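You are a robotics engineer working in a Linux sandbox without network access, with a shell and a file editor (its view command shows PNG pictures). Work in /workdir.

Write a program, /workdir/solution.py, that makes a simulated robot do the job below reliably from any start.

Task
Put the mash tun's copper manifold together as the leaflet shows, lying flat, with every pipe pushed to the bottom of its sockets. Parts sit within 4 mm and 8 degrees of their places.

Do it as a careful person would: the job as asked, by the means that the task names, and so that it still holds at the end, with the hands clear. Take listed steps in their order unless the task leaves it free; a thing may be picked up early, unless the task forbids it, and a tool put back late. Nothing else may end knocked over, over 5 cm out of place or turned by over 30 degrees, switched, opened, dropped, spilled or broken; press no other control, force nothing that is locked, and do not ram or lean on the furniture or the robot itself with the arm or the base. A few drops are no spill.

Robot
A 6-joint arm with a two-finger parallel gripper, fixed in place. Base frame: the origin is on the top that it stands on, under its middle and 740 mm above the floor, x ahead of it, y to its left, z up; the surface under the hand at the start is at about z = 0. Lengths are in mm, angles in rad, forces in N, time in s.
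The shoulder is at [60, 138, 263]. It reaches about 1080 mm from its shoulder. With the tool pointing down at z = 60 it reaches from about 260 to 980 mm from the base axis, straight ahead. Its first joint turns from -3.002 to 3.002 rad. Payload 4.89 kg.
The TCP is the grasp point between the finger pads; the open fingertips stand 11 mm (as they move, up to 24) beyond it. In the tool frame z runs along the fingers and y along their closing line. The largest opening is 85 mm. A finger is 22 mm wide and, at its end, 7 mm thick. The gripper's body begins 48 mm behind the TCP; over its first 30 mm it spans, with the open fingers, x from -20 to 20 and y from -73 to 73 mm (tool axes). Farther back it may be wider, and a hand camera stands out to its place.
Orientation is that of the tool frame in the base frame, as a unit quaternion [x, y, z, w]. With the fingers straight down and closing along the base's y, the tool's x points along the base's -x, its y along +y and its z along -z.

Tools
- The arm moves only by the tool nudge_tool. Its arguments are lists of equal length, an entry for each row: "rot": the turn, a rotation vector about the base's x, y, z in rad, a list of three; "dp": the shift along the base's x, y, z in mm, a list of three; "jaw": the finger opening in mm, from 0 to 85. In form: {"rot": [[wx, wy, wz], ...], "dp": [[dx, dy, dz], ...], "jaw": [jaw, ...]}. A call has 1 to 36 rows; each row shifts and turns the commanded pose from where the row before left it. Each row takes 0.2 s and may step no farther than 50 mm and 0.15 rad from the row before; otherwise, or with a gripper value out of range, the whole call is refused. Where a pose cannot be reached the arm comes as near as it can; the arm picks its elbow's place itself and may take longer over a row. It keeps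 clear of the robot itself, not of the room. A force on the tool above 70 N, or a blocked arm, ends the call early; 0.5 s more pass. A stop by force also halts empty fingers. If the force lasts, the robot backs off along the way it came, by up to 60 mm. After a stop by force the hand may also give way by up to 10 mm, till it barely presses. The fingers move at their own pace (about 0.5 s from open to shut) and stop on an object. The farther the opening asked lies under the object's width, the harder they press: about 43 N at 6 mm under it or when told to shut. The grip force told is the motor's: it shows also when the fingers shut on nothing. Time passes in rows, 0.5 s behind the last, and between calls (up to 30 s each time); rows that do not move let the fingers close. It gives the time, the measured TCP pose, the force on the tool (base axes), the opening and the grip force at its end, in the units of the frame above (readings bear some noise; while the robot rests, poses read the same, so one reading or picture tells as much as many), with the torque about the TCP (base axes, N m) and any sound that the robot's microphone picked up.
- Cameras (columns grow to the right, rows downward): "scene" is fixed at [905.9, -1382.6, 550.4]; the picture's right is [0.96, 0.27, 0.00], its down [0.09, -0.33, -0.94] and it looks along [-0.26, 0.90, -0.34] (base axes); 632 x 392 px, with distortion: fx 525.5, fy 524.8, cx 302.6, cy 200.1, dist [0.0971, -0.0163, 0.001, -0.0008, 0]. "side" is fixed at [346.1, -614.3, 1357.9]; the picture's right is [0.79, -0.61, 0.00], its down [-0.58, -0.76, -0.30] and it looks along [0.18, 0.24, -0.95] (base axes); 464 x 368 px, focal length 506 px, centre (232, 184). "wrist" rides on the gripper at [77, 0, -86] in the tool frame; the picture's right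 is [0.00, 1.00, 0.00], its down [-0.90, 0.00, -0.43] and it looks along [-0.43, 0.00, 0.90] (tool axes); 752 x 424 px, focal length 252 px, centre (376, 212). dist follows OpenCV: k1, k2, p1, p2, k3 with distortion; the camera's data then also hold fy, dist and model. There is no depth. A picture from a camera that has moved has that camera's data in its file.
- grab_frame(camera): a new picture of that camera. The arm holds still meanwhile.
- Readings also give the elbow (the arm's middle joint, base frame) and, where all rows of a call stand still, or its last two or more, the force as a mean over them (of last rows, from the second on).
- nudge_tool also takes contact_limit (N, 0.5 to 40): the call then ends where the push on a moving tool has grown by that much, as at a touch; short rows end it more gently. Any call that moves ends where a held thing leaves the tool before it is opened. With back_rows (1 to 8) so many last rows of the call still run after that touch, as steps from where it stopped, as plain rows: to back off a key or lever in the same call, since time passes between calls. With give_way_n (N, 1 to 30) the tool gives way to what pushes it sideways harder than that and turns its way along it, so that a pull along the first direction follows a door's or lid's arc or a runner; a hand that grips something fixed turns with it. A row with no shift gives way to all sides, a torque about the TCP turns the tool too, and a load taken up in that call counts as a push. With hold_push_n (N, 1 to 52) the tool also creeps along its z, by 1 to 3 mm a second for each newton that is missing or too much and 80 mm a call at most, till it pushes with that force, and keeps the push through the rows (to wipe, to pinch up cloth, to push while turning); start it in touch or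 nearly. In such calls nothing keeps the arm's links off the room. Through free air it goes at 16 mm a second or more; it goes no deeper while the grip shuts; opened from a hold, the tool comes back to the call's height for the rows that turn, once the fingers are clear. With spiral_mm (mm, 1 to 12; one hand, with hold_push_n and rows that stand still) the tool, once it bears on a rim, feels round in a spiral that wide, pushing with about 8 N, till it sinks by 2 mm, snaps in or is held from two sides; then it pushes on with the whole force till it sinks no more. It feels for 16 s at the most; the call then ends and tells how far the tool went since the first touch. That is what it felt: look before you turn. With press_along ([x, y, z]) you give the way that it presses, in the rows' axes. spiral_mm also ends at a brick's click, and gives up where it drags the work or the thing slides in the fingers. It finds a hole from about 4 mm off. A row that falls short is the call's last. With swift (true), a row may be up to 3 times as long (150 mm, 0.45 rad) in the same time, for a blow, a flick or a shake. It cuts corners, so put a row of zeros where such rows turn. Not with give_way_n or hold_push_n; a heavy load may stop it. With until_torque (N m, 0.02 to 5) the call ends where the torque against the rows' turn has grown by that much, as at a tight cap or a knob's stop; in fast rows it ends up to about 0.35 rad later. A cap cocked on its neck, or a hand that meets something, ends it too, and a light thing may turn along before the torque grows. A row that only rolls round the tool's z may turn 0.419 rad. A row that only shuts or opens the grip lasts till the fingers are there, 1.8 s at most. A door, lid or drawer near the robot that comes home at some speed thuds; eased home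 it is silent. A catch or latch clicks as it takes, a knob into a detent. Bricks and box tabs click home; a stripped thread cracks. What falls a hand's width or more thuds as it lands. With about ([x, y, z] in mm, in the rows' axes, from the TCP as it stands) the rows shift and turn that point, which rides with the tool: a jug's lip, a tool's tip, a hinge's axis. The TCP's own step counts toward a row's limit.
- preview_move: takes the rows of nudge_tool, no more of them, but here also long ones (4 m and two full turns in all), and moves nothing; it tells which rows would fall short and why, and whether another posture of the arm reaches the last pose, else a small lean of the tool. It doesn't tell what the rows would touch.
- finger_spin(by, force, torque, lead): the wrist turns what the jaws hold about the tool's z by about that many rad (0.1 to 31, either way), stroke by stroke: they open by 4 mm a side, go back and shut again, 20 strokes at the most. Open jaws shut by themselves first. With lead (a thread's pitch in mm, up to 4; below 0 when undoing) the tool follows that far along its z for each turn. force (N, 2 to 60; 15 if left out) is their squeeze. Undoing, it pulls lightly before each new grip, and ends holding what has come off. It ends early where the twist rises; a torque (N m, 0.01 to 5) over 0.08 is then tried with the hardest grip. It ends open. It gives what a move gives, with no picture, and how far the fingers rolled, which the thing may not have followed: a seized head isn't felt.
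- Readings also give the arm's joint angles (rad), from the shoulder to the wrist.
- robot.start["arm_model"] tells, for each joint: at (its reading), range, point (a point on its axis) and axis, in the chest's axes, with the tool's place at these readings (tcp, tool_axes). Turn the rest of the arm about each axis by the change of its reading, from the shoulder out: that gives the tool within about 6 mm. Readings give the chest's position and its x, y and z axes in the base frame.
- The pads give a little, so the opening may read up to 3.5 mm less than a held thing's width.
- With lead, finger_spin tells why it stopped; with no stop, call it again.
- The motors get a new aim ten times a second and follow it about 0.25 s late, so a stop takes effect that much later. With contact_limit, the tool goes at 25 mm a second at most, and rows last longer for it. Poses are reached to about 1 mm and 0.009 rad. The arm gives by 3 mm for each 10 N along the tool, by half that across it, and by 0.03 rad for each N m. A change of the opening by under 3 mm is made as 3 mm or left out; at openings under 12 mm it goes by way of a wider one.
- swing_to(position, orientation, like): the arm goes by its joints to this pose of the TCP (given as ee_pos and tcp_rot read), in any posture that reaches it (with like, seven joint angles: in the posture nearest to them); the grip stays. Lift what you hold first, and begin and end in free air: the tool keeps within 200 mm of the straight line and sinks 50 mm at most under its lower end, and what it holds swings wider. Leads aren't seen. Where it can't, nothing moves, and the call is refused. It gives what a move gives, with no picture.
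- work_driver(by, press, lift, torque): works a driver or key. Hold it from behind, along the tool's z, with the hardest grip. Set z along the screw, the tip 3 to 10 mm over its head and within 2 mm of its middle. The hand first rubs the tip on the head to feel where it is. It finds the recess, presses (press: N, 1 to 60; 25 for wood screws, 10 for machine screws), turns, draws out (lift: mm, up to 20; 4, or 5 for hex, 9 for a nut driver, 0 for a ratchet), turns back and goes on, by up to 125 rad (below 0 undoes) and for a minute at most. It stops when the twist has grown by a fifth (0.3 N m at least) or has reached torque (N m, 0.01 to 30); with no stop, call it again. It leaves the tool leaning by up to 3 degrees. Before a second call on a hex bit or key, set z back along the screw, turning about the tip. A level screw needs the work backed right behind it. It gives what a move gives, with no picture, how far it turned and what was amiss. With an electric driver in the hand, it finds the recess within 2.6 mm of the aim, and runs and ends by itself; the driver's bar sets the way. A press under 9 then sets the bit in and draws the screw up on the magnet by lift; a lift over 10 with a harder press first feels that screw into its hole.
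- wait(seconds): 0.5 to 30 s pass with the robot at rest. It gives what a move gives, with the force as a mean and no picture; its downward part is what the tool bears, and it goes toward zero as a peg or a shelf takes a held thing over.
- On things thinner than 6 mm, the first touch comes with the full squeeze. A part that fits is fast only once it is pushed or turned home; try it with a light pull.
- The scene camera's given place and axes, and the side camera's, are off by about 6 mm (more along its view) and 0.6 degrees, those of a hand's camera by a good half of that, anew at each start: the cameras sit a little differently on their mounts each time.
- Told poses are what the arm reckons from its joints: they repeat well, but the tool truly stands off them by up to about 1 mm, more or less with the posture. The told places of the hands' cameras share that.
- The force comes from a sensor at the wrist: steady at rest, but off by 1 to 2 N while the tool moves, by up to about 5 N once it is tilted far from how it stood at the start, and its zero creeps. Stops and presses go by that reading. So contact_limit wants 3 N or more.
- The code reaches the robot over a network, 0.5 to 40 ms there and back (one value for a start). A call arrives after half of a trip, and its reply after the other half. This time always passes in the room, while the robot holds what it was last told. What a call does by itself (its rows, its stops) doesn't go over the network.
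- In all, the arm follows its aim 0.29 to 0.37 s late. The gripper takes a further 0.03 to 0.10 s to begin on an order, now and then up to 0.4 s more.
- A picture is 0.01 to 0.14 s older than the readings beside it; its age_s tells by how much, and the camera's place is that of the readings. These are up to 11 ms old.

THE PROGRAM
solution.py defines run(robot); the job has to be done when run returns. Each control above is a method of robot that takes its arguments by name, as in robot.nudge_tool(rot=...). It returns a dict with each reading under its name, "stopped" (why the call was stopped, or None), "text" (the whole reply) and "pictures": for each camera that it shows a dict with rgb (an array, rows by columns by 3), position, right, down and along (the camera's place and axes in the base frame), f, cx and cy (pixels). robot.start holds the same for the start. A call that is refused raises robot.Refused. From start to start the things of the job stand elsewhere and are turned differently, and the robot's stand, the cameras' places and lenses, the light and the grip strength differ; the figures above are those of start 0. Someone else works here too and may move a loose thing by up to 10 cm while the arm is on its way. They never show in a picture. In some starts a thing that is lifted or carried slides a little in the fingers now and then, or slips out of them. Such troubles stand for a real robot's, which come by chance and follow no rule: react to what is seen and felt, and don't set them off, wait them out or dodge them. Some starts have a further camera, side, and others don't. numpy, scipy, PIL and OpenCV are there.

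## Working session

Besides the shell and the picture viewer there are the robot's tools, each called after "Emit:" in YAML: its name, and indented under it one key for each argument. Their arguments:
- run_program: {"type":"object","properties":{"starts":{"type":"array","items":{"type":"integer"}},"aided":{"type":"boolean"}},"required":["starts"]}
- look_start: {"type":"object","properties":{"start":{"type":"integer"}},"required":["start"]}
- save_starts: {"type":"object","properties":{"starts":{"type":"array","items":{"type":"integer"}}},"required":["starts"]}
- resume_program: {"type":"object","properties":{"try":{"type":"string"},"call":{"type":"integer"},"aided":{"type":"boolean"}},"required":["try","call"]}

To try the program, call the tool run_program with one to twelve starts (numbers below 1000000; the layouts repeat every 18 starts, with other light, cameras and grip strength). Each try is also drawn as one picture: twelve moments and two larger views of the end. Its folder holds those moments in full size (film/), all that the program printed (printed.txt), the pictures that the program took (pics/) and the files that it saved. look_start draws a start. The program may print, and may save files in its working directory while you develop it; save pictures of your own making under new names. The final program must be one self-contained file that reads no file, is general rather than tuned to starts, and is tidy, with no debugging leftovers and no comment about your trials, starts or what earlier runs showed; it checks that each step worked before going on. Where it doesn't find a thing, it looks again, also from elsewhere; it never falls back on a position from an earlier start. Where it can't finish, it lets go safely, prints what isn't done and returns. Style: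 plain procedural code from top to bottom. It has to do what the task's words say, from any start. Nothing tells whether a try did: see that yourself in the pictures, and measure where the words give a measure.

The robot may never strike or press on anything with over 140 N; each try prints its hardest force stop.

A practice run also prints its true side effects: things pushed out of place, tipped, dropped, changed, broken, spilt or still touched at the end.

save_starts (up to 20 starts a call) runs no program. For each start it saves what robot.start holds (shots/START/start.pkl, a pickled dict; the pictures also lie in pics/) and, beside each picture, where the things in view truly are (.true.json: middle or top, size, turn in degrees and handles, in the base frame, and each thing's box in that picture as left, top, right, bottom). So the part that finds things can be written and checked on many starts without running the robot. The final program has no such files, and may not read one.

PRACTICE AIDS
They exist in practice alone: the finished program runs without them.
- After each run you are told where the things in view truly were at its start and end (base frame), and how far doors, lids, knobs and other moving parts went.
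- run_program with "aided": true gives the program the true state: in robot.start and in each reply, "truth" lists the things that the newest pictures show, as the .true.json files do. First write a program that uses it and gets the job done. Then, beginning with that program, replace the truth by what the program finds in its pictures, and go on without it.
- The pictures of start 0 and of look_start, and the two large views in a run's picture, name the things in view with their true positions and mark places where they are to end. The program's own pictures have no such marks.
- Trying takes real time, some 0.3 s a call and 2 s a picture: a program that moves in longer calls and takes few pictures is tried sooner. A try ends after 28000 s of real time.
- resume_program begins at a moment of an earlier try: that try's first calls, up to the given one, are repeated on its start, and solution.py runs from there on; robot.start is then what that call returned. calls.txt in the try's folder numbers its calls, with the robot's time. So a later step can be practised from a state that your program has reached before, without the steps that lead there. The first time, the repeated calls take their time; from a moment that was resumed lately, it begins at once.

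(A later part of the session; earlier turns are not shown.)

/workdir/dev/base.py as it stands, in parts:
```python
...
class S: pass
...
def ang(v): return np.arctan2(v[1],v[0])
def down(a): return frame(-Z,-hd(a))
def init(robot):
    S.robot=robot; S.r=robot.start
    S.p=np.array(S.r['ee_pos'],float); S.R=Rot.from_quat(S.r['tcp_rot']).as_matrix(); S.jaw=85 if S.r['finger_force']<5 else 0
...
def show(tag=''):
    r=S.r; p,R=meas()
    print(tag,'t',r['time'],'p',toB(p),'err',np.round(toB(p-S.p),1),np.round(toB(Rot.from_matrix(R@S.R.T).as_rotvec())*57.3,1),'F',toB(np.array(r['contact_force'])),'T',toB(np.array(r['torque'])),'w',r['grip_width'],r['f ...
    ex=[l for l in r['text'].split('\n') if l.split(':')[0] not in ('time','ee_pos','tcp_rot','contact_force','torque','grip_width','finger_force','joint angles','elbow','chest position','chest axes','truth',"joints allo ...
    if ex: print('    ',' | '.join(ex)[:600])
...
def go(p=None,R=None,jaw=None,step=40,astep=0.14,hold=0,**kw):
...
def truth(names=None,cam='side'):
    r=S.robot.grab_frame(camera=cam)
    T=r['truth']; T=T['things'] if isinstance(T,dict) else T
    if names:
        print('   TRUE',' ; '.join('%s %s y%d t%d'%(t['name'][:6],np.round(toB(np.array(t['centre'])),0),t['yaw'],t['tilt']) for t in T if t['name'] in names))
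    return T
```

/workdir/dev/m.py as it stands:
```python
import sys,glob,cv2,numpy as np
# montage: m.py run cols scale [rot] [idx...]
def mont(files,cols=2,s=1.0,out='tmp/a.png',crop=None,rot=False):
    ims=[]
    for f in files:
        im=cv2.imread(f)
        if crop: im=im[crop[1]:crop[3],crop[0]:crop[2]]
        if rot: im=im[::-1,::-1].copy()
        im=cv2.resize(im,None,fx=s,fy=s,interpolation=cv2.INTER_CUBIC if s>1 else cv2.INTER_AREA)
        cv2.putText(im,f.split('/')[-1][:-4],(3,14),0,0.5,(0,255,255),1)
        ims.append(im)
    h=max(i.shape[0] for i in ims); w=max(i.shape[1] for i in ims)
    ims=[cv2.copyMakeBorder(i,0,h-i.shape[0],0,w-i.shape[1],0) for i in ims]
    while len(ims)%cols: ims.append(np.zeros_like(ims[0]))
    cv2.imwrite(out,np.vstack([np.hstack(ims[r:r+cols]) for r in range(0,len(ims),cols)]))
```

Emit:
run_program:
  starts: [0]
  aided: true

```text
start 0: the program ran to its end; ended at 27 s after 30 calls; force stops 1, the hardest at 80 N; side effects: mf short0 is still touched; picture: runs/004_start0/film.png
truly, at the start (base frame, mm): four-way tee middle [677.0, -368.0, 22.0], turned -180.0 degrees; drilled pipe middle [450.0, -37.0, 17.0], turned -45.0 degrees; stop end middle [364.0, -123.0, 19.0], turned -45.0 degrees; drilled pipe middle [485.0, -72.0, 17.0], turned -45.0 degrees; stop end middle [400.0, -159.0, 19.0], turned -45.0 degrees; drilled pipe middle [521.0, -108.0, 17.0], turned -45.0 degrees; stop end middle [435.0, -194.0, 19.0], turned -45.0 degrees; short pipe middle [781.0, -350.0, 17.0], turned 45.0 degrees; elbow middle [558.0, -347.0, 13.0], turned -70.0 degrees; short pipe middle [816.0, -315.0, 17.0], turned 45.0 degrees; elbow middle [711.0, -476.0, 13.0], turned 51.0 degrees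; riser pipe middle [881.0, -380.0, 59.0], turned -45.0 degrees; hose tail middle [945.0, -312.0, 26.0], turned 83.0 degrees; fluted roller middle [344.0, 145.0, 23.0], turned -135.0 degrees; grist tray middle [309.0, -9.0, 20.0], turned -45.0 degrees; crank middle [241.0, 63.0, 11.0], turned 45.0 degrees
truly, at the end (base frame, mm): four-way tee middle [657.0, -367.0, 22.0], turned -180.0 degrees; drilled pipe middle [450.0, -37.0, 17.0], turned -45.0 degrees; stop end middle [364.0, -123.0, 19.0], turned -45.0 degrees; drilled pipe middle [485.0, -72.0, 17.0], turned -45.0 degrees; stop end middle [400.0, -159.0, 19.0], turned -45.0 degrees; drilled pipe middle [521.0, -108.0, 17.0], turned -45.0 degrees; stop end middle [435.0, -194.0, 19.0], turned -45.0 degrees; short pipe middle [719.0, -377.0, 43.0], turned -25.0 degrees; elbow middle [558.0, -347.0, 13.0], turned -70.0 degrees; short pipe middle [816.0, -315.0, 17.0], turned 45.0 degrees; elbow middle [711.0, -476.0, 13.0], turned 51.0 degrees; riser pipe middle [881.0, -380.0, 59.0], turned -45.0 degrees; hose tail middle [945.0, -312.0, 26.0], turned 83.0 degrees; thumb nut middle [912.0, -573.0, 7.0], turned -45.0 degrees; leaflet middle [767.0, -59.0, 133.0], turned -43.0 degrees; scorched impeller middle [990.0, -537.0, 14.0], turned -45.0 degrees
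0.77] | stops so far: 1, the hardest at 80 N
   TRUE four-w [739. 218.  22.] y-180 t0 ; short  [788. 255.  13.] y-23 t91 ; short  [800. 354.  17.] y45 t90
push t 18.1 p [785.74 252.72  29.2 ] err [ 0.5 -0.1  2.2] [-0.2  0.1  0.1] F [ 0.57  0.42 -0.8 ] T [-0.02  0.09 -0.01] w 22.0 43.1 stop None
     mean force: [0.21, 0.01, -1.03] | stops so far: 1, the hardest at 80 N
   TRUE four-w [739. 218.  22.] y-180 t0 ; short  [786. 252.  13.] y-24 t91 ; short  [800. 354.  17.] y45 t90
push t 19.7 p [783.47 250.6   29.3 ] err [ 0.4 -0.1  2.3] [-0.2  0.2  0.1] F [ 0.35  1.06 -0.1 ] T [-0.07  0.06  0.  ] w 22.0 43.0 stop None
     mean force: [1.01, 0.48, 0.25] | stops so far: 1, the hardest at 80 N
   TRUE four-w [737. 216.  22.] y180 t0 ; short  [783. 250.  13.] y-24 t91 ; short  [800. 354.  17.] y45 t90
push t 21.2 p [781.35 248.9   29.7 ] err [0.4 0.4 2.7] [-0.2  0.1  0.1] F [0.78 1.63 1.9 ] T [-0.1   0.03  0.01] w 22.0 42.8 stop None
     mean force: [1.44, 0.76, 1.83] | stops so far: 1, the hardest at 80 N
   TRUE four-w [735. 215.  22.] y-180 t0 ; short  [782. 249.  13.] y-25 t91 ; short  [800. 354.  17.] y45 t90
push t 22.7 p [778.95 246.21  29.4 ] err [ 0.1 -0.2  2.4] [-0.2  0.1  0.1] F [-0.14  1.41  2.2 ] T [-0.11 -0.13 -0.01] w 22.0 43.0 stop None
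     mean force: [0.85, 0.75, 2.11] | stops so far: 1, the hardest at 80 N
   TRUE four-w [733. 212.  22.] y180 t0 ; short  [779. 246.  13.] y-26 t91 ; short  [800. 354.  17.] y45 t90
push t 24.3 p [776.54 244.23  29.6 ] err [-0.2 -0.1  2.6] [-0.2  0.1  0.1] F [0.14 1.41 2.1 ] T [-0.08 -0.06  0.01] w 22.0 42.8 stop None
     mean force: [0.88, 0.94, 2.06] | stops so far: 1, the hardest at 80 N
   TRUE four-w [730. 210.  22.] y-180 t0 ; short  [777. 244.  13.] y-26 t91 ; short  [800. 354.  17.] y45 t90
push t 25.8 p [775.27 241.97  29.4 ] err [ 0.6 -0.2  2.4] [-0.2  0.1  0.1] F [1.2  1.77 1.9 ] T [-0.14  0.1   0.  ] w 22.0 42.5 stop None
     mean force: [1.81, 0.56, 1.58] | stops so far: 1, the hardest at 80 N
   TRUE four-w [729. 209.  22.] y179 t0 ; short  [775. 242.  13.] y-26 t91 ; short  [800. 354.  17.] y45 t90
lift t 27.1 p [774.56 241.97  58.9 ] err [-0.1 -0.2  1.9] [-0.2  0.2  0.1] F [-0.99 -0.57 -0.8 ] T [ 0.08 -0.13  0.  ] w 22.0 43.0 stop None
     stops so far: 1, the hardest at 80 N
   TRUE four-w [724. 205.  22.] y-180 t0 ; short  [775. 242.  43.] y-25 t91 ; short  [800. 354.  17.] y45 t90
   TRUE four-w [724. 205.  22.] y-180 t0 ; short  [775. 242.  43.] y-25 t91 ; short  [800. 354.  17.] y45 t90
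```

```bash
cd /workdir; cut -c1-260 runs/004_start0/printed.txt | head -24;  python3 -c "
import sys; sys.path.insert(0,'dev')
from m import *
f=sorted(glob.glob('runs/004_start0/pics/*wrist.png')); print(f)
mont(f[1:5]+f[-2:],2,1)
"
```

```text
 t 0.0 p [217.93 408.42 289.5 ] err [0. 0. 0.] [0. 0. 0.] F [0. 0. 0.] T [0. 0. 0.] w 85.2 0.0 stop None
[{'name': 'four-way tee', 'centre': [677.0, -368.0, 22.0], 'size': [60.0, 43.0, 43.0], 'yaw': -180.0, 'tilt': 0, 'foot_top_z': [0.0, 43.0]}, {'name': 'drilled pipe', 'centre': [450.0, -37.0, 17.0], 'size': [22.0, 22.0, 160.0], 'yaw': -45.0, 'tilt': 90, 'foot_t
at pipe t 6.1 p [799.81 305.26  30.8 ] err [ 0.1  0.5 -0.2] [ 0.  -0.1 -0. ] F [-0.71 -0.57 -0.2 ] T [ 0.08 -0.08  0.02] w 45.2 0.1 stop None
grip t 7.2 p [799.67 305.26  30.7 ] err [-0.   0.5 -0.3] [ 0.  -0.1 -0. ] F [ 0.49 -0.21  1.1 ] T [-0.04  0.55  0.07] w 26.0 42.7 stop None
     mean force: [-0.99, 0.24, 0.13]
up t 8.3 p [799.31 304.9   31.6 ] err [0. 0. 0.] [ 0.  0. -0.] F [-0.21  0.64 -4.7 ] T [-0.08 -0.37  0.02] w 26.0 42.8 stop stopped in row 2: the force on the tool passed its limit at 80 N (the readings are from after the stop); the commanded pose is now the m
     stops so far: 1, the hardest at 80 N | stopped in row 2: the force on the tool passed its limit at 80 N (the readings are from after the stop); the commanded pose is now the measured one
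 t 12.4 p [794.51 261.91  89.2 ] err [ 0.1 -0.1  2.2] [-0.2 -0.   0.1] F [-0.49  0.35 -0.7 ] T [-0.04 -0.08  0.02] w 22.0 42.5 stop None
     stops so far: 1, the hardest at 80 N
front t 13.5 p [792.38 258.94  32.  ] err [ 0.8 -0.2  5. ] [ 0.1 -0.2  0.1] F [-2.47 -0.78  7.3 ] T [ 0.06 -0.22  0.02] w 22.0 42.7 stop None
     stops so far: 1, the hardest at 80 N
   TRUE four-w [739. 218.  22.] y-180 t0 ; short  [793. 260.  16.] y-21 t92 ; short  [800. 354.  17.] y45 t90
push t 15.1 p [790.69 257.39  31.6 ] err [1.2 0.4 4.6] [ 0.1 -0.4 -0.1] F [ 0.57 -0.99  4.3 ] T [ 0.16 -0.17 -0.03] w 22.0 42.7 stop None
     mean force: [0.29, -1.21, 4.39] | stops so far: 1, the hardest at 80 N
   TRUE four-w [739. 218.  22.] y-180 t0 ; short  [791. 257.  15.] y-22 t92 ; short  [800. 354.  17.] y45 t90
push t 16.6 p [787.72 254.56  29.3 ] err [ 0.4 -0.4  2.3] [-0.2 -0.   0.1] F [-0.21 -1.06  0.2 ] T [ 0.03 -0.11 -0.03] w 22.0 42.8 stop None
     mean force: [-0.98, -1.14, 0.77] | stops so far: 1, the hardest at 80 N
   TRUE four-w [739. 218.  22.] y-180 t0 ; short  [788. 255.  13.] y-23 t91 ; short  [800. 354.  17.] y45 t90
push t 18.1 p [785.74 252.72  29.2 ] err [ 0.5 -0.1  2.2] [-0.2  0.1  0.1] F [ 0.57  0.42 -0.8 ] T [-0.02  0.09 -0.01] w 22.0 43.1 stop None
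     mean force: [0.21, 0.01, -1.03] | stops so far: 1, the hardest at 80 N
   TRUE four-w [739. 218.  22.] y-180 t0 ; short  [786. 252.  13.] y-24 t91 ; short  [800. 354.  17.] y45 t90
push t 19.7 p [783.47 250.6   29.3 ] err [ 0.4 -0.1  2.3] [-0.2  0.2  0.1] F [ 0.35  1.06 -0.1 ] T [-0.07  0.06  0.  ] w 22.0 43.0 stop None
     mean force: [1.01, 0.48, 0.25] | stops so far: 1, the hardest at 80 N
   TRUE four-w [737. 216.  22.] y180 t0 ; short  [783. 250.  13.] y-24 t91 ; short  [800. 354.  17.] y45 t90
['runs/004_start0/pics/000_wrist.png', 'runs/004_start0/pics/007_wrist.png', 'runs/004_start0/pics/010_wrist.png', 'runs/004_start0/pics/012_wrist.png', 'runs/004_start0/pics/015_wrist.png', 'runs/004_start0/pics/017_wrist.png', 'runs/004_start0/pics/019_wrist.png', 'runs/004_start0/pics/022_wrist.png', 'runs/004_start0/pics/024_wrist.png', 'runs/004_start0/pics/026_wrist.png', 'runs/004_start0/pics/028_wrist.png', 'runs/004_start0/pics/031_wrist.png', 'runs/004_start0/pics/033_wrist.png']
```

View /workdir/tmp/a.png

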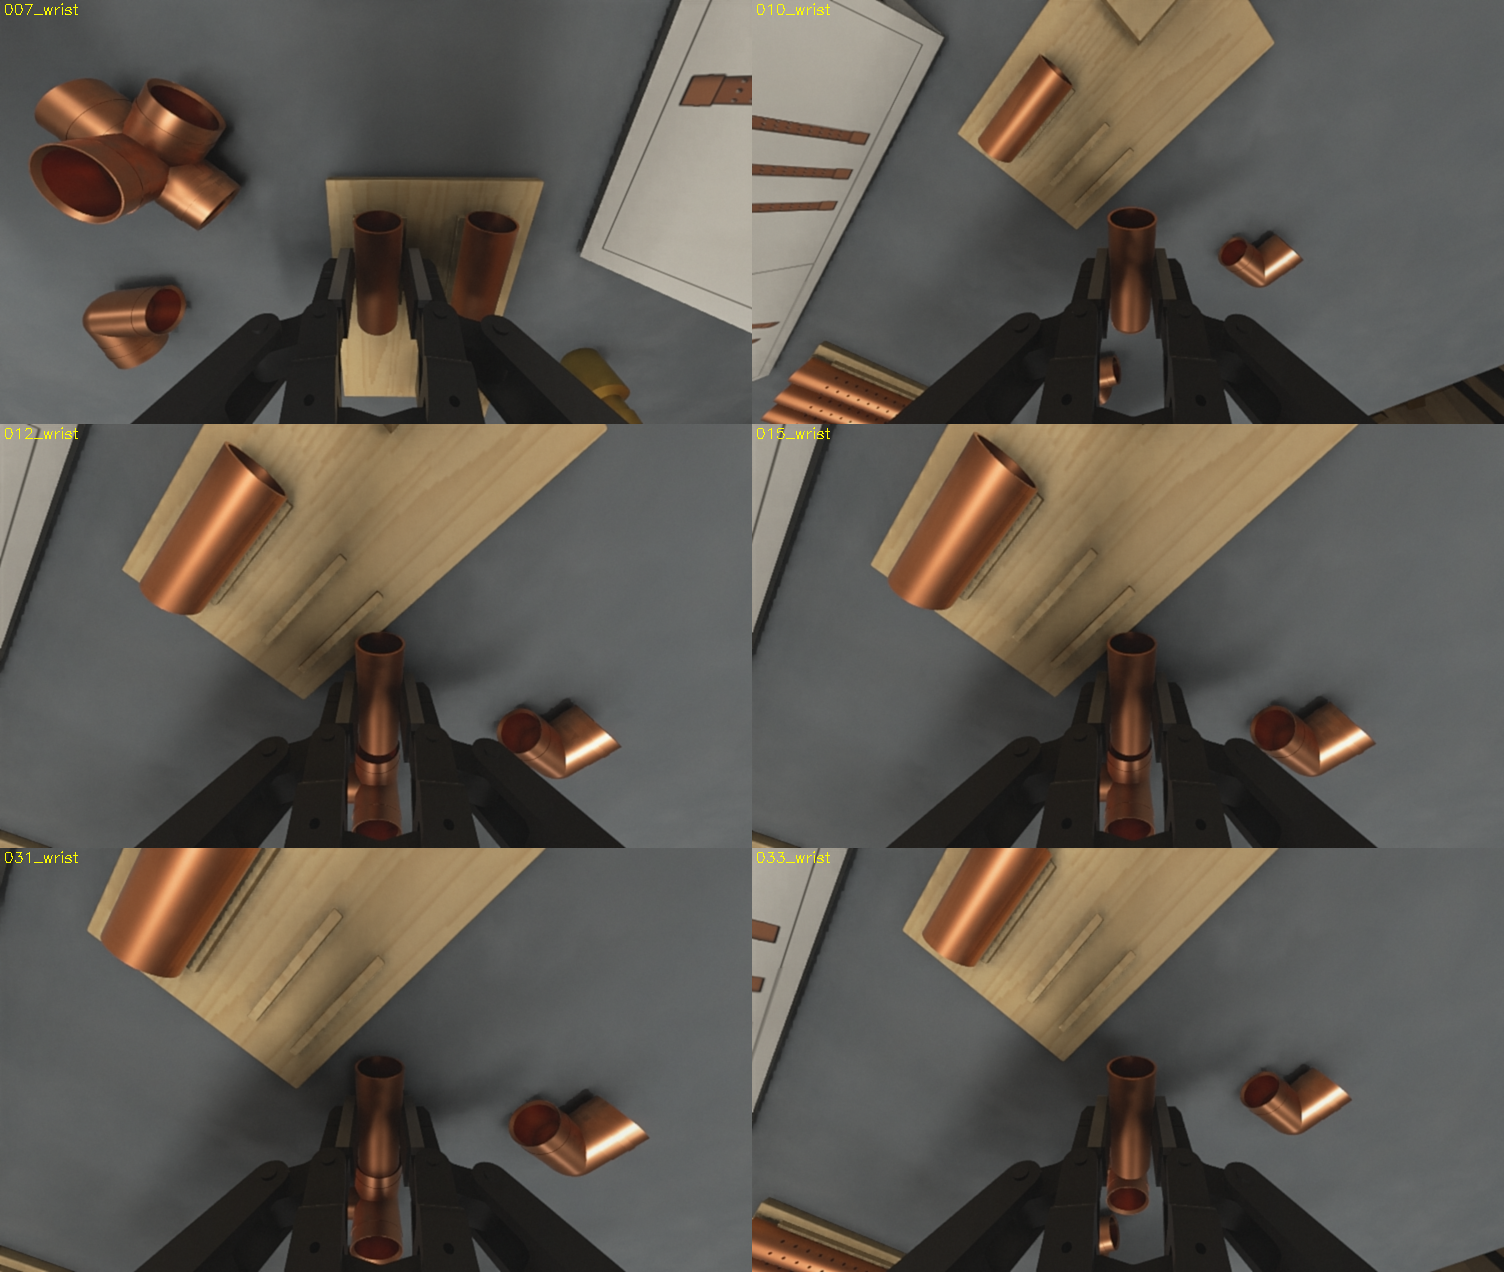

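```bash
cd /workdir; cat > dev/g.py <<'EOF'
import json,cv2,numpy as np,glob,pickle
np.set_printoptions(precision=2,suppress=True,linewidth=200)
U=np.array([1,-1,0])/2**.5; V=np.array([1,1,0])/2**.5; Z=np.array([0,0,1.])
def B(u,v,z): return U*u+V*v+Z*z
def toB(p): p=np.asarray(p,float); return np.array([p@U,p@V,p[2]])
def load(f):
    c=json.load(open(f[:-4]+'.json'))
    for k in ('position','right','down','along'): c[k]=np.array(c[k],float)
    c['rgb']=cv2.imread(f)[:,:,::-1].copy(); return c
def proj(c,P):
    d=P-c['position']; z=d@c['along']; x=d@c['right']/z; y=d@c['down']/z
    if 'dist' in c:
        k1,k2,p1,p2,k3=c['dist']; r=x*x+y*y; g=1+k1*r+k2*r*r+k3*r**3
        x,y=x*g+2*p1*x*y+p2*(r+2*x*x),y*g+p1*(r+2*y*y)+2*p2*x*y
    px=np.stack([c['f']*x+c['cx'],c.get('fy',c['f'])*y+c['cy']],-1)
    px[z<=0]=-1e4
    return px
def ray(c,x,y):
    d=c['along']+c['right']*(x-c['cx'])/c['f']+c['down']*(y-c['cy'])/c['f']; return d/np.linalg.norm(d)
def hit(c,x,y,z):
    d=ray(c,x,y); return c['position']+d*(z-c['position'][2])/d[2]
def ortho(c,u0,u1,v0,v1,z,s,grid=10):
    uu,vv=np.meshgrid(np.arange(u0,u1,1/s),np.arange(v1,v0,-1/s))
    P=uu[...,None]*U+vv[...,None]*V+Z*z
    px=(proj(c,P)-0.5).astype(np.float32)
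    im=cv2.remap(c['rgb'][:,:,::-1].copy(),px[...,0],px[...,1],cv2.INTER_CUBIC)
    if grid:
        for u in range(int(np.ceil(u0/grid))*grid,int(u1),grid):
            for v in range(int(np.ceil(v0/grid))*grid,int(v1),grid):
                cv2.circle(im,(int(round((u-u0)*s)),int(round((v1-v)*s))),2 if u%(5*grid)==0 and v%(5*grid)==0 else 0,(255,255,0),-1)
        for u in range(int(np.ceil(u0/(5*grid)))*5*grid,int(u1),5*grid): cv2.putText(im,str(u),(int((u-u0)*s)-12,12),0,0.45,(0,255,255),1)
        for v in range(int(np.ceil(v0/(5*grid)))*5*grid,int(v1),5*grid): cv2.putText(im,str(v),(0,int((v1-v)*s)+4),0,0.45,(0,255,255),1)
    return im
EOF
python3 -c "
import sys; sys.path.insert(0,'dev')
from g import *
a=ortho(load('runs/002_start0/pics/017_wrist.png'),300,490,120,400,6,3.5)
b=ortho(load('runs/002_start0/pics/024_wrist.png'),740,940,120,400,6,3.5)
cv2.imwrite('tmp/a.png',np.hstack([a,b]))
cv2.imwrite('tmp/b.png',ortho(load('shots/0/pics/000_side.png'),0,1250,-250,750,0,1,20))
"
```

```text
(no output)
```

View /workdir/tmp/a.png

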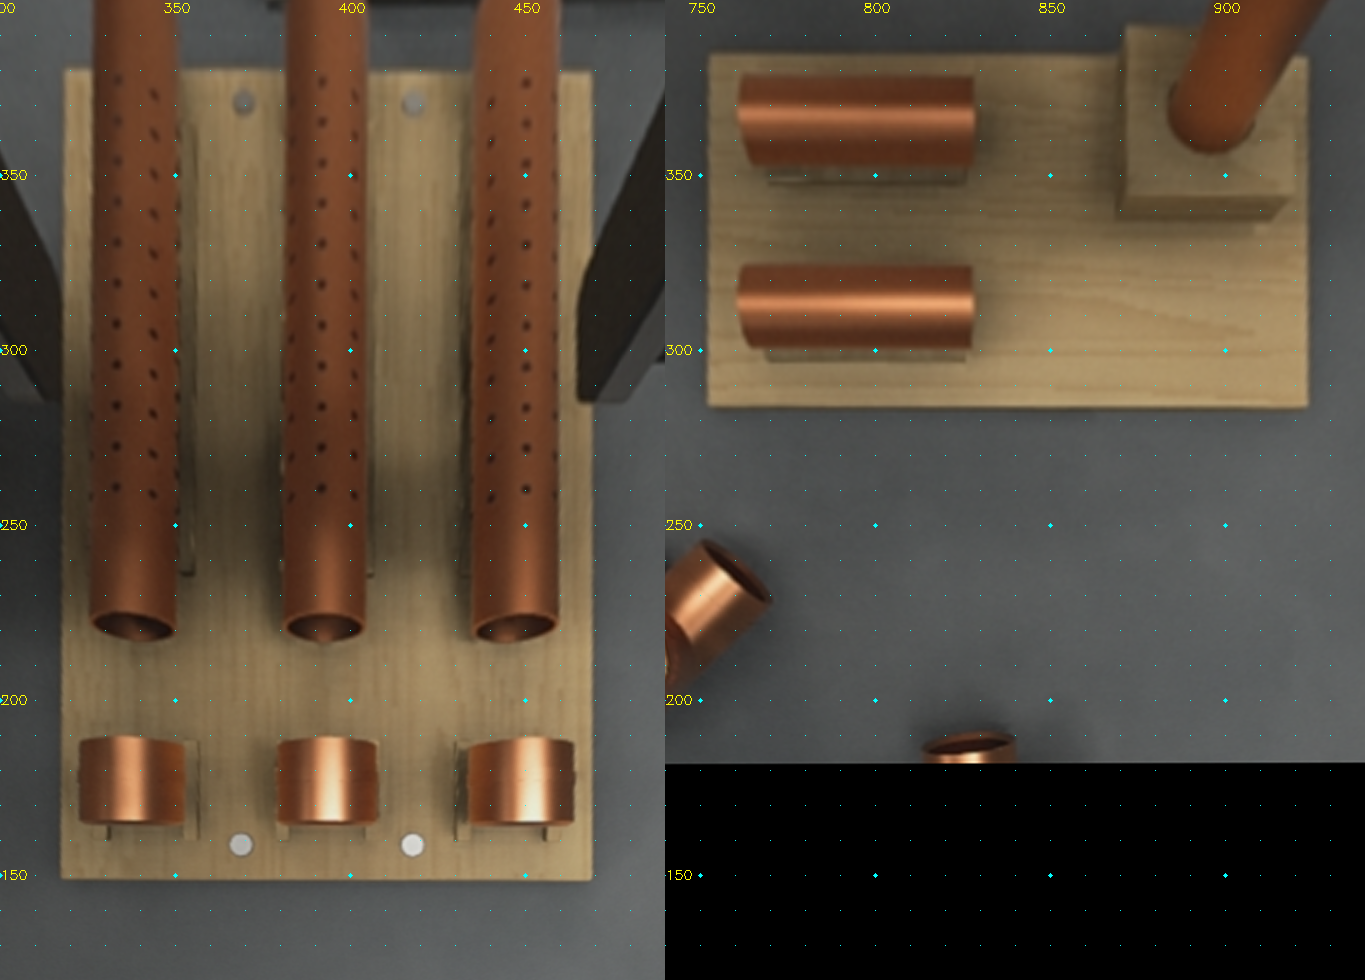

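View /workdir/tmp/b.png

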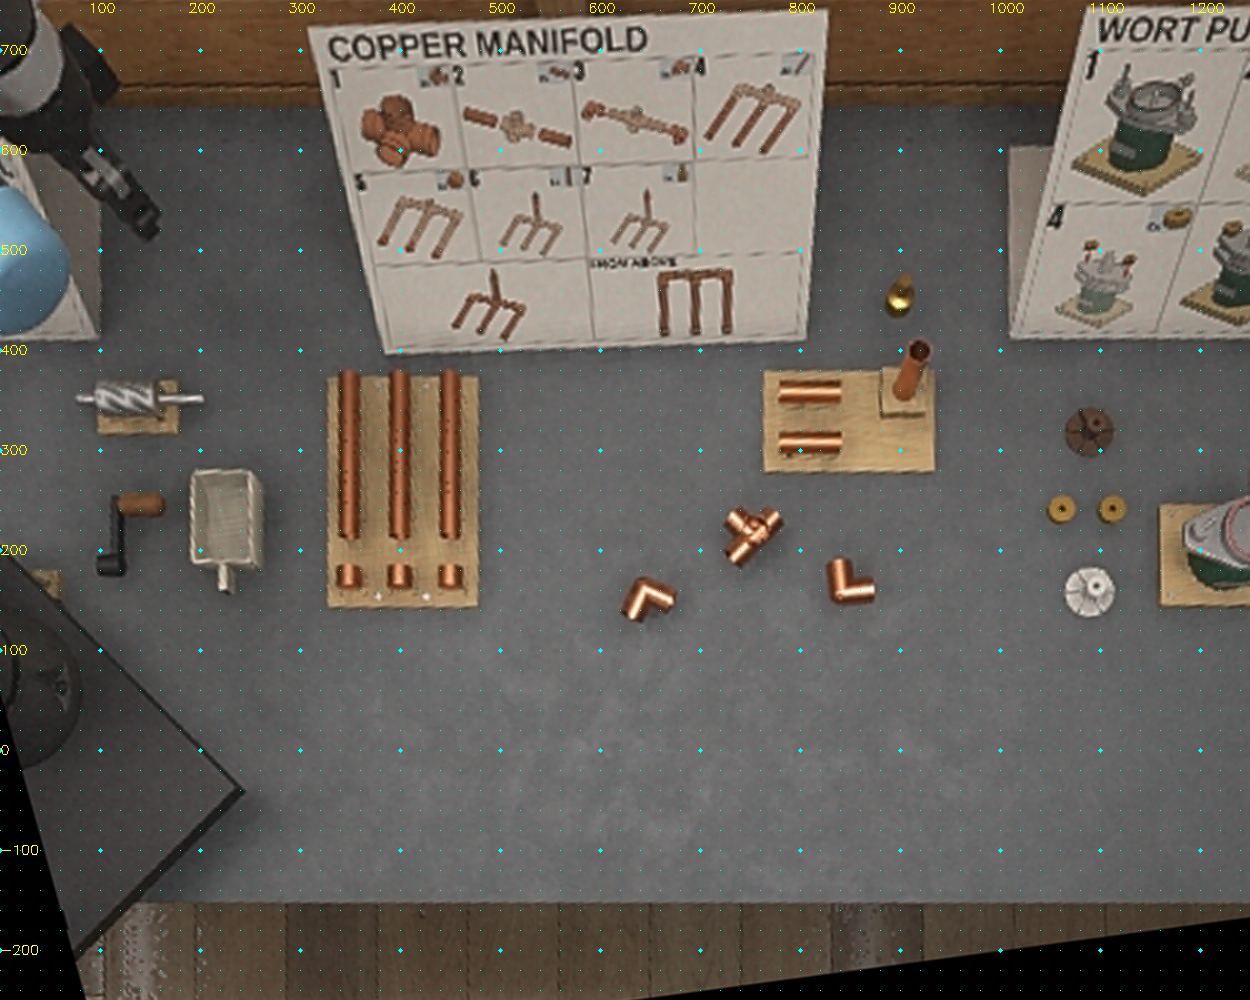

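```bash
cd /workdir; cat > dev/e1.py <<'EOF'
def run(robot):
    init(robot); show()
    N=('four-way tee','short pipe')
    c=np.array([677,-368,0.])
    go(B(500,200,250),down(0),jaw=65)
    go(c+Z*100); go(c+Z*29); go(jaw=0); show('tee')
    go(c+Z*80); go(B(504,250+8.5,80),down(ang(U))); go(B(504,258.5,31)); go(B(504,258.5,25),contact_limit=4); show('down')
    go(S.p+Z*1.5)
    go(S.p-U*10,contact_limit=5); show('edge')
    go(jaw=65); go(S.p+Z*80); truth(N)
    go(B(799.7,304.8,150),down(ang(-U)),jaw=45); go(B(799.7,304.8,35)); go(jaw=0); show('grip')
    go(B(799.7,304.8,100)); truth(N)
    go(B(570,250,100)); go(B(570,250,31)); show('front'); truth(N,'wrist')
    for i in range(16):
        go(S.p-U*2,step=1,hold=2); show('push'); truth(N,'wrist')
        if S.r['contact_force']@U>35: break
    go(S.p+U*4,step=2,hold=2); show('back'); truth(N,'wrist')
    go(S.p+U*10,step=2,hold=2); show('back'); truth(N,'wrist')
    go(S.p+Z*30,step=10); show('lift'); truth(N,'wrist');truth(N,'scene')
EOF
cat dev/base.py dev/e1.py > solution.py
```

```text
(no output)
```

Emit:
run_program:
  starts: [0]
  aided: true

```text
start 0: the program ran to its end; ended at 55 s after 50 calls; force stops 0; side effects: mf tee is still touched; mf short0 is still touched; picture: runs/005_start0/film.png
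truly, at the start (base frame, mm): four-way tee middle [677.0, -368.0, 22.0], turned -180.0 degrees; drilled pipe middle [450.0, -37.0, 17.0], turned -45.0 degrees; stop end middle [364.0, -123.0, 19.0], turned -45.0 degrees; drilled pipe middle [485.0, -72.0, 17.0], turned -45.0 degrees; stop end middle [400.0, -159.0, 19.0], turned -45.0 degrees; drilled pipe middle [521.0, -108.0, 17.0], turned -45.0 degrees; stop end middle [435.0, -194.0, 19.0], turned -45.0 degrees; short pipe middle [781.0, -350.0, 17.0], turned 45.0 degrees; elbow middle [558.0, -347.0, 13.0], turned -70.0 degrees; short pipe middle [816.0, -315.0, 17.0], turned 45.0 degrees; elbow middle [711.0, -476.0, 13.0], turned 51.0 degrees; riser pipe middle [881.0, -380.0, 59.0], turned -45.0 degrees; hose tail middle [945.0, -312.0, 26.0], turned 83.0 degrees; fluted roller middle [344.0, 145.0, 23.0], turned -135.0 degrees; grist tray middle [309.0, -9.0, 20.0], turned -45.0 degrees; crank middle [241.0, 63.0, 11.0], turned 45.0 degrees
truly, at the end (base frame, mm): four-way tee middle [533.0, -167.0, 29.0], turned 136.0 degrees; drilled pipe middle [450.0, -37.0, 17.0], turned -45.0 degrees; stop end middle [364.0, -123.0, 19.0], turned -45.0 degrees; drilled pipe middle [485.0, -72.0, 17.0], turned -45.0 degrees; stop end middle [400.0, -159.0, 19.0], turned -45.0 degrees; drilled pipe middle [521.0, -108.0, 17.0], turned -45.0 degrees; stop end middle [435.0, -194.0, 19.0], turned -45.0 degrees; short pipe middle [576.0, -220.0, 43.0], turned 13.0 degrees; elbow middle [558.0, -347.0, 13.0], turned -70.0 degrees; short pipe middle [816.0, -315.0, 17.0], turned 45.0 degrees; elbow middle [711.0, -476.0, 13.0], turned 51.0 degrees; riser pipe middle [881.0, -380.0, 59.0], turned -45.0 degrees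; hose tail middle [945.0, -312.0, 26.0], turned 83.0 degrees; leaflet middle [767.0, -59.0, 133.0], turned -43.0 degrees; grist tray middle [309.0, -9.0, 20.0], turned -45.0 degrees; crank middle [241.0, 63.0, 11.0], turned 45.0 degrees
]
   TRUE four-w [499. 259.  23.] y135 t4 ; short  [568. 252.  18.] y6 t84 ; short  [800. 354.  17.] y45 t90
push t 43.1 p [541.43 245.3   33.  ] err [-14.6  -4.7   2. ] [ 0.2 -0.9 13.5] F [23.19  2.26  6.3 ] T [ 0.01 -0.11 -0.32] w 22.0 40.8 stop None
     mean force: [18.16, -14.75, 6.33]
   TRUE four-w [498. 259.  24.] y135 t5 ; short  [567. 252.  19.] y6 t84 ; short  [800. 354.  17.] y45 t90
push t 44.8 p [541.15 245.3   33.5 ] err [-12.9  -4.7   2.5] [ 0.3 -1.  13.5] F [25.88  1.84  7.6 ] T [-0.02 -0.16 -0.35] w 22.0 41.1 stop None
     mean force: [19.57, -17.05, 7.75]
   TRUE four-w [498. 259.  24.] y135 t6 ; short  [567. 252.  20.] y5 t84 ; short  [800. 354.  17.] y45 t90
push t 46.5 p [540.09 245.37  34.9 ] err [-11.9  -4.6   3.9] [ 0.3 -1.3 13.3] F [31.32  1.06 11.  ] T [ 0.07 -0.18 -0.4 ] w 22.0 40.5 stop None
     mean force: [22.42, -20.32, 10.63]
   TRUE four-w [498. 259.  25.] y135 t7 ; short  [566. 252.  21.] y4 t84 ; short  [800. 354.  17.] y45 t90
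push t 48.3 p [539.81 245.37  36.2 ] err [-10.2  -4.6   5.2] [ 0.2 -1.4 13.3] F [33.38  2.26 11.9 ] T [ 0.03 -0.2  -0.45] w 22.0 40.9 stop None
     mean force: [25.43, -22.07, 11.91]
   TRUE four-w [497. 258.  26.] y135 t8 ; short  [566. 252.  22.] y4 t84 ; short  [800. 354.  17.] y45 t90
push t 50.0 p [539.38 245.22  36.8 ] err [-8.6 -4.8  5.8] [ 0.1 -1.6 13.1] F [36.56  1.34 11.9 ] T [ 0.05 -0.23 -0.5 ] w 22.0 41.1 stop None
     mean force: [26.79, -24.63, 11.95]
   TRUE four-w [497. 258.  26.] y135 t9 ; short  [566. 252.  23.] y2 t83 ; short  [800. 354.  17.] y45 t90
back t 51.7 p [539.95 245.22  35.7 ] err [-12.1  -4.8   4.7] [ 0.3 -1.  13.3] F [29.27  1.56 11.3 ] T [ 0.13 -0.09 -0.44] w 22.0 41.0 stop None
     mean force: [21.96, -19.98, 11.55]
   TRUE four-w [497. 258.  26.] y135 t8 ; short  [566. 252.  22.] y6 t84 ; short  [800. 354.  17.] y45 t90
back t 53.9 p [542.63 245.08  30.2 ] err [-19.4  -4.9  -0.8] [ 0.1 -0.3 13.8] F [12.87 -0.14  4.1 ] T [ 0.04 -0.11 -0.17] w 22.0 41.3 stop None
     mean force: [9.22, -8.91, 4.52]
   TRUE four-w [499. 259.  23.] y135 t3 ; short  [569. 252.  16.] y9 t85 ; short  [800. 354.  17.] y45 t90
lift t 55.2 p [537.61 245.3   56.8 ] err [-24.4  -4.7  -4.2] [ 0.1  0.2 14. ] F [-0.   -0.14 -1.8 ] T [ 0.01 -0.05 -0.03] w 22.0 40.8 stop None
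   TRUE four-w [495. 259.  29.] y136 t15 ; short  [563. 252.  43.] y13 t85 ; short  [800. 354.  17.] y45 t90
   TRUE four-w [495. 259.  29.] y136 t15 ; short  [563. 252.  43.] y13 t85 ; short  [800. 354.  17.] y45 t90
```

```bash
cd /workdir; cut -c1-200 runs/005_start0/printed.txt | grep -v 'mean force'
```

```text
 t 0.0 p [217.93 408.42 289.5 ] err [0. 0. 0.] [0. 0. 0.] F [0. 0. 0.] T [0. 0. 0.] w 85.2 0.0 stop None
tee t 9.6 p [739.35 219.2   28.6 ] err [ 0.4  0.7 -0.4] [0.2 0.2 0. ] F [-0.21 -0.07 -0.2 ] T [0.08 0.06 0.01] w 42.4 42.6 stop None
down t 14.8 p [504.38 259.15  28.4 ] err [0. 0. 0.] [ 0.1 -0.1  0.1] F [-0.35  0.21  0.6 ] T [-0.01 -0.06  0.03] w 42.4 43.0 stop stopped in row 1: the force on the tool changed by as much as was aske
     stopped in row 1: the force on the tool changed by as much as was asked; the commanded pose now lies on the row's line, as far along as the tool got
edge t 16.8 p [500.14 258.59  30.4 ] err [0. 0. 0.] [ 0.2 -0.2  0.1] F [ 1.06 -0.21 -1.1 ] T [ 0.08  0.01 -0.01] w 42.4 42.4 stop stopped in row 1: the force on the tool changed by as much as was aske
     stopped in row 1: the force on the tool changed by as much as was asked; the commanded pose now lies on the row's line, as far along as the tool got
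   TRUE four-w [501. 259.  22.] y134 t0 ; short  [800. 305.  17.] y45 t90 ; short  [800. 354.  17.] y45 t90
grip t 26.9 p [778.24 302.08  35.6 ] err [-21.5  -2.7   0.6] [ 0.3 -0.1 14.1] F [-1.48  4.6   7.9 ] T [ 0.02 -0.16 -0.02] w 22.0 41.2 stop None
   TRUE four-w [501. 259.  22.] y134 t0 ; short  [803. 307.  82.] y12 t85 ; short  [800. 354.  17.] y45 t90
front t 31.0 p [547.94 245.01  27.6 ] err [-22.1  -5.   -3.4] [ 0.2  0.1 14.1] F [-0.35  0.92  2.2 ] T [-0.1   0.03  0.01] w 22.0 41.2 stop None
   TRUE four-w [501. 259.  22.] y134 t0 ; short  [573. 252.  13.] y12 t85 ; short  [800. 354.  17.] y45 t90
push t 32.7 p [545.46 245.08  27.5 ] err [-22.5  -4.9  -3.5] [ 0.2  0.1 14.1] F [ 0.14  0.71 -0.1 ] T [-0.08  0.03  0.  ] w 22.0 41.4 stop None
   TRUE four-w [501. 259.  22.] y134 t0 ; short  [571. 252.  13.] y12 t85 ; short  [800. 354.  17.] y45 t90
push t 34.4 p [544.47 245.08  27.6 ] err [-21.5  -4.9  -3.4] [ 0.2  0.1 14.1] F [1.98 0.57 2.  ] T [ 0.01 -0.07 -0.02] w 22.0 41.4 stop None
   TRUE four-w [501. 259.  22.] y134 t0 ; short  [570. 252.  13.] y12 t85 ; short  [800. 354.  17.] y45 t90
push t 36.2 p [543.62 245.93  27.9 ] err [-20.4  -4.1  -3.1] [ 0.3 -0.  14. ] F [6.22 1.98 1.1 ] T [ 0.01 -0.03 -0.1 ] w 22.0 40.6 stop None
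   TRUE four-w [500. 260.  22.] y135 t0 ; short  [569. 252.  14.] y11 t85 ; short  [800. 354.  17.] y45 t90
push t 37.9 p [543.34 245.51  28.8 ] err [-18.7  -4.5  -2.2] [ 0.2 -0.3 13.9] F [10.04  2.12  1.8 ] T [-0.04 -0.   -0.14] w 22.0 41.6 stop None
   TRUE four-w [499. 259.  22.] y135 t1 ; short  [569. 252.  15.] y10 t85 ; short  [800. 354.  17.] y45 t90
push t 39.6 p [542.85 245.44  30.  ] err [-17.2  -4.6  -1. ] [ 0.1 -0.6 13.7] F [16.33  2.19  3.1 ] T [-0.08 -0.06 -0.22] w 22.0 40.8 stop None
   TRUE four-w [499. 259.  23.] y135 t2 ; short  [569. 252.  16.] y8 t84 ; short  [800. 354.  17.] y45 t90
push t 41.4 p [542.28 245.44  31.4 ] err [-15.7  -4.6   0.4] [ 0.2 -0.8 13.7] F [21.    2.05  5.1 ] T [-0.01 -0.18 -0.28] w 22.0 41.2 stop None
   TRUE four-w [499. 259.  23.] y135 t4 ; short  [568. 252.  18.] y6 t84 ; short  [800. 354.  17.] y45 t90
push t 43.1 p [541.43 245.3   33.  ] err [-14.6  -4.7   2. ] [ 0.2 -0.9 13.5] F [23.19  2.26  6.3 ] T [ 0.01 -0.11 -0.32] w 22.0 40.8 stop None
   TRUE four-w [498. 259.  24.] y135 t5 ; short  [567. 252.  19.] y6 t84 ; short  [800. 354.  17.] y45 t90
push t 44.8 p [541.15 245.3   33.5 ] err [-12.9  -4.7   2.5] [ 0.3 -1.  13.5] F [25.88  1.84  7.6 ] T [-0.02 -0.16 -0.35] w 22.0 41.1 stop None
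   TRUE four-w [498. 259.  24.] y135 t6 ; short  [567. 252.  20.] y5 t84 ; short  [800. 354.  17.] y45 t90
push t 46.5 p [540.09 245.37  34.9 ] err [-11.9  -4.6   3.9] [ 0.3 -1.3 13.3] F [31.32  1.06 11.  ] T [ 0.07 -0.18 -0.4 ] w 22.0 40.5 stop None
   TRUE four-w [498. 259.  25.] y135 t7 ; short  [566. 252.  21.] y4 t84 ; short  [800. 354.  17.] y45 t90
push t 48.3 p [539.81 245.37  36.2 ] err [-10.2  -4.6   5.2] [ 0.2 -1.4 13.3] F [33.38  2.26 11.9 ] T [ 0.03 -0.2  -0.45] w 22.0 40.9 stop None
   TRUE four-w [497. 258.  26.] y135 t8 ; short  [566. 252.  22.] y4 t84 ; short  [800. 354.  17.] y45 t90
push t 50.0 p [539.38 245.22  36.8 ] err [-8.6 -4.8  5.8] [ 0.1 -1.6 13.1] F [36.56  1.34 11.9 ] T [ 0.05 -0.23 -0.5 ] w 22.0 41.1 stop None
   TRUE four-w [497. 258.  26.] y135 t9 ; short  [566. 252.  23.] y2 t83 ; short  [800. 354.  17.] y45 t90
back t 51.7 p [539.95 245.22  35.7 ] err [-12.1  -4.8   4.7] [ 0.3 -1.  13.3] F [29.27  1.56 11.3 ] T [ 0.13 -0.09 -0.44] w 22.0 41.0 stop None
   TRUE four-w [497. 258.  26.] y135 t8 ; short  [566. 252.  22.] y6 t84 ; short  [800. 354.  17.] y45 t90
back t 53.9 p [542.63 245.08  30.2 ] err [-19.4  -4.9  -0.8] [ 0.1 -0.3 13.8] F [12.87 -0.14  4.1 ] T [ 0.04 -0.11 -0.17] w 22.0 41.3 stop None
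   TRUE four-w [499. 259.  23.] y135 t3 ; short  [569. 252.  16.] y9 t85 ; short  [800. 354.  17.] y45 t90
lift t 55.2 p [537.61 245.3   56.8 ] err [-24.4  -4.7  -4.2] [ 0.1  0.2 14. ] F [-0.   -0.14 -1.8 ] T [ 0.01 -0.05 -0.03] w 22.0 40.8 stop None
   TRUE four-w [495. 259.  29.] y136 t15 ; short  [563. 252.  43.] y13 t85 ; short  [800. 354.  17.] y45 t90
   TRUE four-w [495. 259.  29.] y136 t15 ; short  [563. 252.  43.] y13 t85 ; short  [800. 354.  17.] y45 t90
```

```bash
cd /workdir; sed -i 's/down(ang(-U)),jaw=45/down(ang(U)),jaw=45/; s/B(570,250,100)); go(B(570,250,31))/B(566,250.3,100)); go(B(566,250.3,31))/' dev/e1.py; cat dev/base.py dev/e1.py > solution.py
cat > dev/p.sh <<'EOF'
#!/bin/bash
d=$(ls -d /workdir/runs/*/ | sort | tail -1); echo $d; cut -c1-${1:-200} $d/printed.txt | grep -v '^ *mean force'
EOF
chmod +x dev/p.sh
```

```text
(no output)
```

Emit:
run_program:
  starts: [0]
  aided: true

```text
start 0: the program ran to its end; ended at 61 s after 60 calls; force stops 0; side effects: mf short0 is still touched; picture: runs/006_start0/film.png
truly, at the start (base frame, mm): four-way tee middle [677.0, -368.0, 22.0], turned -180.0 degrees; drilled pipe middle [450.0, -37.0, 17.0], turned -45.0 degrees; stop end middle [364.0, -123.0, 19.0], turned -45.0 degrees; drilled pipe middle [485.0, -72.0, 17.0], turned -45.0 degrees; stop end middle [400.0, -159.0, 19.0], turned -45.0 degrees; drilled pipe middle [521.0, -108.0, 17.0], turned -45.0 degrees; stop end middle [435.0, -194.0, 19.0], turned -45.0 degrees; short pipe middle [781.0, -350.0, 17.0], turned 45.0 degrees; elbow middle [558.0, -347.0, 13.0], turned -70.0 degrees; short pipe middle [816.0, -315.0, 17.0], turned 45.0 degrees; elbow middle [711.0, -476.0, 13.0], turned 51.0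 degrees; riser pipe middle [881.0, -380.0, 59.0], turned -45.0 degrees; hose tail middle [945.0, -312.0, 26.0], turned 83.0 degrees; fluted roller middle [344.0, 145.0, 23.0], turned -135.0 degrees; grist tray middle [309.0, -9.0, 20.0], turned -45.0 degrees; crank middle [241.0, 63.0, 11.0], turned 45.0 degrees
truly, at the end (base frame, mm): four-way tee middle [537.0, -171.0, 50.0], turned 135.0 degrees; drilled pipe middle [450.0, -37.0, 17.0], turned -45.0 degrees; stop end middle [364.0, -123.0, 19.0], turned -45.0 degrees; drilled pipe middle [485.0, -72.0, 17.0], turned -45.0 degrees; stop end middle [400.0, -159.0, 19.0], turned -45.0 degrees; drilled pipe middle [521.0, -108.0, 17.0], turned -45.0 degrees; stop end middle [435.0, -194.0, 19.0], turned -45.0 degrees; short pipe middle [563.0, -209.0, 43.0], turned 44.0 degrees; elbow middle [558.0, -347.0, 13.0], turned -70.0 degrees; short pipe middle [816.0, -315.0, 17.0], turned 45.0 degrees; elbow middle [711.0, -476.0, 13.0], turned 51.0 degrees; riser pipe middle [881.0, -380.0, 59.0], turned -45.0 degrees; hose tail middle [945.0, -312.0, 26.0], turned 83.0 degrees; leaflet middle [767.0, -59.0, 133.0], turned -43.0 degrees; grist tray middle [309.0, -9.0, 20.0], turned -45.0 degrees; fluted roller middle [344.0, 145.0, 23.0], turned -135.0 degrees
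    mean force: [-0.62, 0.2, -0.88]
   TRUE four-w [500. 260.  22.] y135 t0 ; short  [543. 250.  13.] y45 t90 ; short  [800. 354.  17.] y45 t90
push t 48.8 p [542.35 250.17  30.8 ] err [ 0.4 -0.1 -0.2] [ 0.1 -0.5  0.1] F [ 3.04  0.07 -0.8 ] T [ 0.11 -0.13 -0.02] w 21.6 42.8 stop None
     mean force: [2.1, -2.07, -1.03]
   TRUE four-w [499. 259.  22.] y135 t1 ; short  [542. 250.  14.] y43 t90 ; short  [800. 354.  17.] y45 t90
push t 50.5 p [541.79 250.46  31.4 ] err [1.8 0.2 0.4] [ 0.1 -0.7  0.2] F [ 8.27 -1.34 -0.9 ] T [ 0.08 -0.19  0.04] w 21.6 42.6 stop None
     mean force: [4.69, -6.57, -0.85]
   TRUE four-w [499. 259.  22.] y135 t1 ; short  [542. 250.  15.] y41 t89 ; short  [800. 354.  17.] y45 t90
push t 52.2 p [541.64 250.32  31.9 ] err [3.6 0.  0.9] [ 0.  -1.   0.1] F [12.23 -1.06 -0.9 ] T [ 0.17 -0.3   0.03] w 21.6 42.5 stop None
     mean force: [8.12, -9.18, -1.12]
   TRUE four-w [499. 259.  23.] y135 t2 ; short  [542. 250.  15.] y39 t89 ; short  [800. 354.  17.] y45 t90
push t 54.0 p [541.5  250.46  32.4 ] err [5.5 0.2 1.4] [-0.  -1.4  0.1] F [17.32 -1.06 -0.5 ] T [ 0.15 -0.43  0.01] w 21.6 42.8 stop None
     mean force: [11.83, -13.11, -0.42]
   TRUE four-w [499. 259.  23.] y135 t3 ; short  [542. 250.  16.] y36 t89 ; short  [800. 354.  17.] y45 t90
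push t 55.7 p [541.22 250.17  33.9 ] err [ 7.2 -0.1  2.9] [ 0.  -1.9  0.1] F [21.5  -0.71  0.2 ] T [ 0.09 -0.63  0.03] w 21.6 43.0 stop None
     mean force: [14.78, -15.83, 0.08]
   TRUE four-w [499. 259.  24.] y135 t4 ; short  [542. 250.  17.] y33 t88 ; short  [800. 354.  17.] y45 t90
back t 57.4 p [541.71 250.39  32.2 ] err [3.7 0.1 1.2] [ 0.  -1.2  0.1] F [14.35 -0.35 -0.5 ] T [-0.06 -0.4   0.02] w 21.6 42.9 stop None
     mean force: [10.85, -10.46, -0.58]
   TRUE four-w [499. 259.  23.] y135 t2 ; short  [542. 250.  16.] y37 t89 ; short  [800. 354.  17.] y45 t90
back t 59.5 p [546.31 250.46  30.  ] err [-1.7  0.2 -1. ] [ 0.  -0.1  0.1] F [-1.06  0.07 -0.2 ] T [-0.01 -0.13 -0.01] w 21.6 42.8 stop None
     mean force: [-0.71, 0.61, 0.0]
   TRUE four-w [501. 259.  22.] y135 t0 ; short  [546. 250.  13.] y45 t90 ; short  [800. 354.  17.] y45 t90
lift t 60.9 p [545.96 250.39  60.1 ] err [-2.   0.1 -0.9] [ 0.  -0.1  0.1] F [-0.21  0.49 -1.5 ] T [-0.06 -0.08 -0.01] w 21.6 42.8 stop None
   TRUE four-w [501. 259.  50.] y135 t4 ; short  [546. 250.  43.] y44 t90 ; short  [800. 354.  17.] y45 t90
   TRUE four-w [501. 259.  50.] y135 t4 ; short  [546. 250.  43.] y44 t90 ; short  [800. 354.  17.] y45 t90
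```

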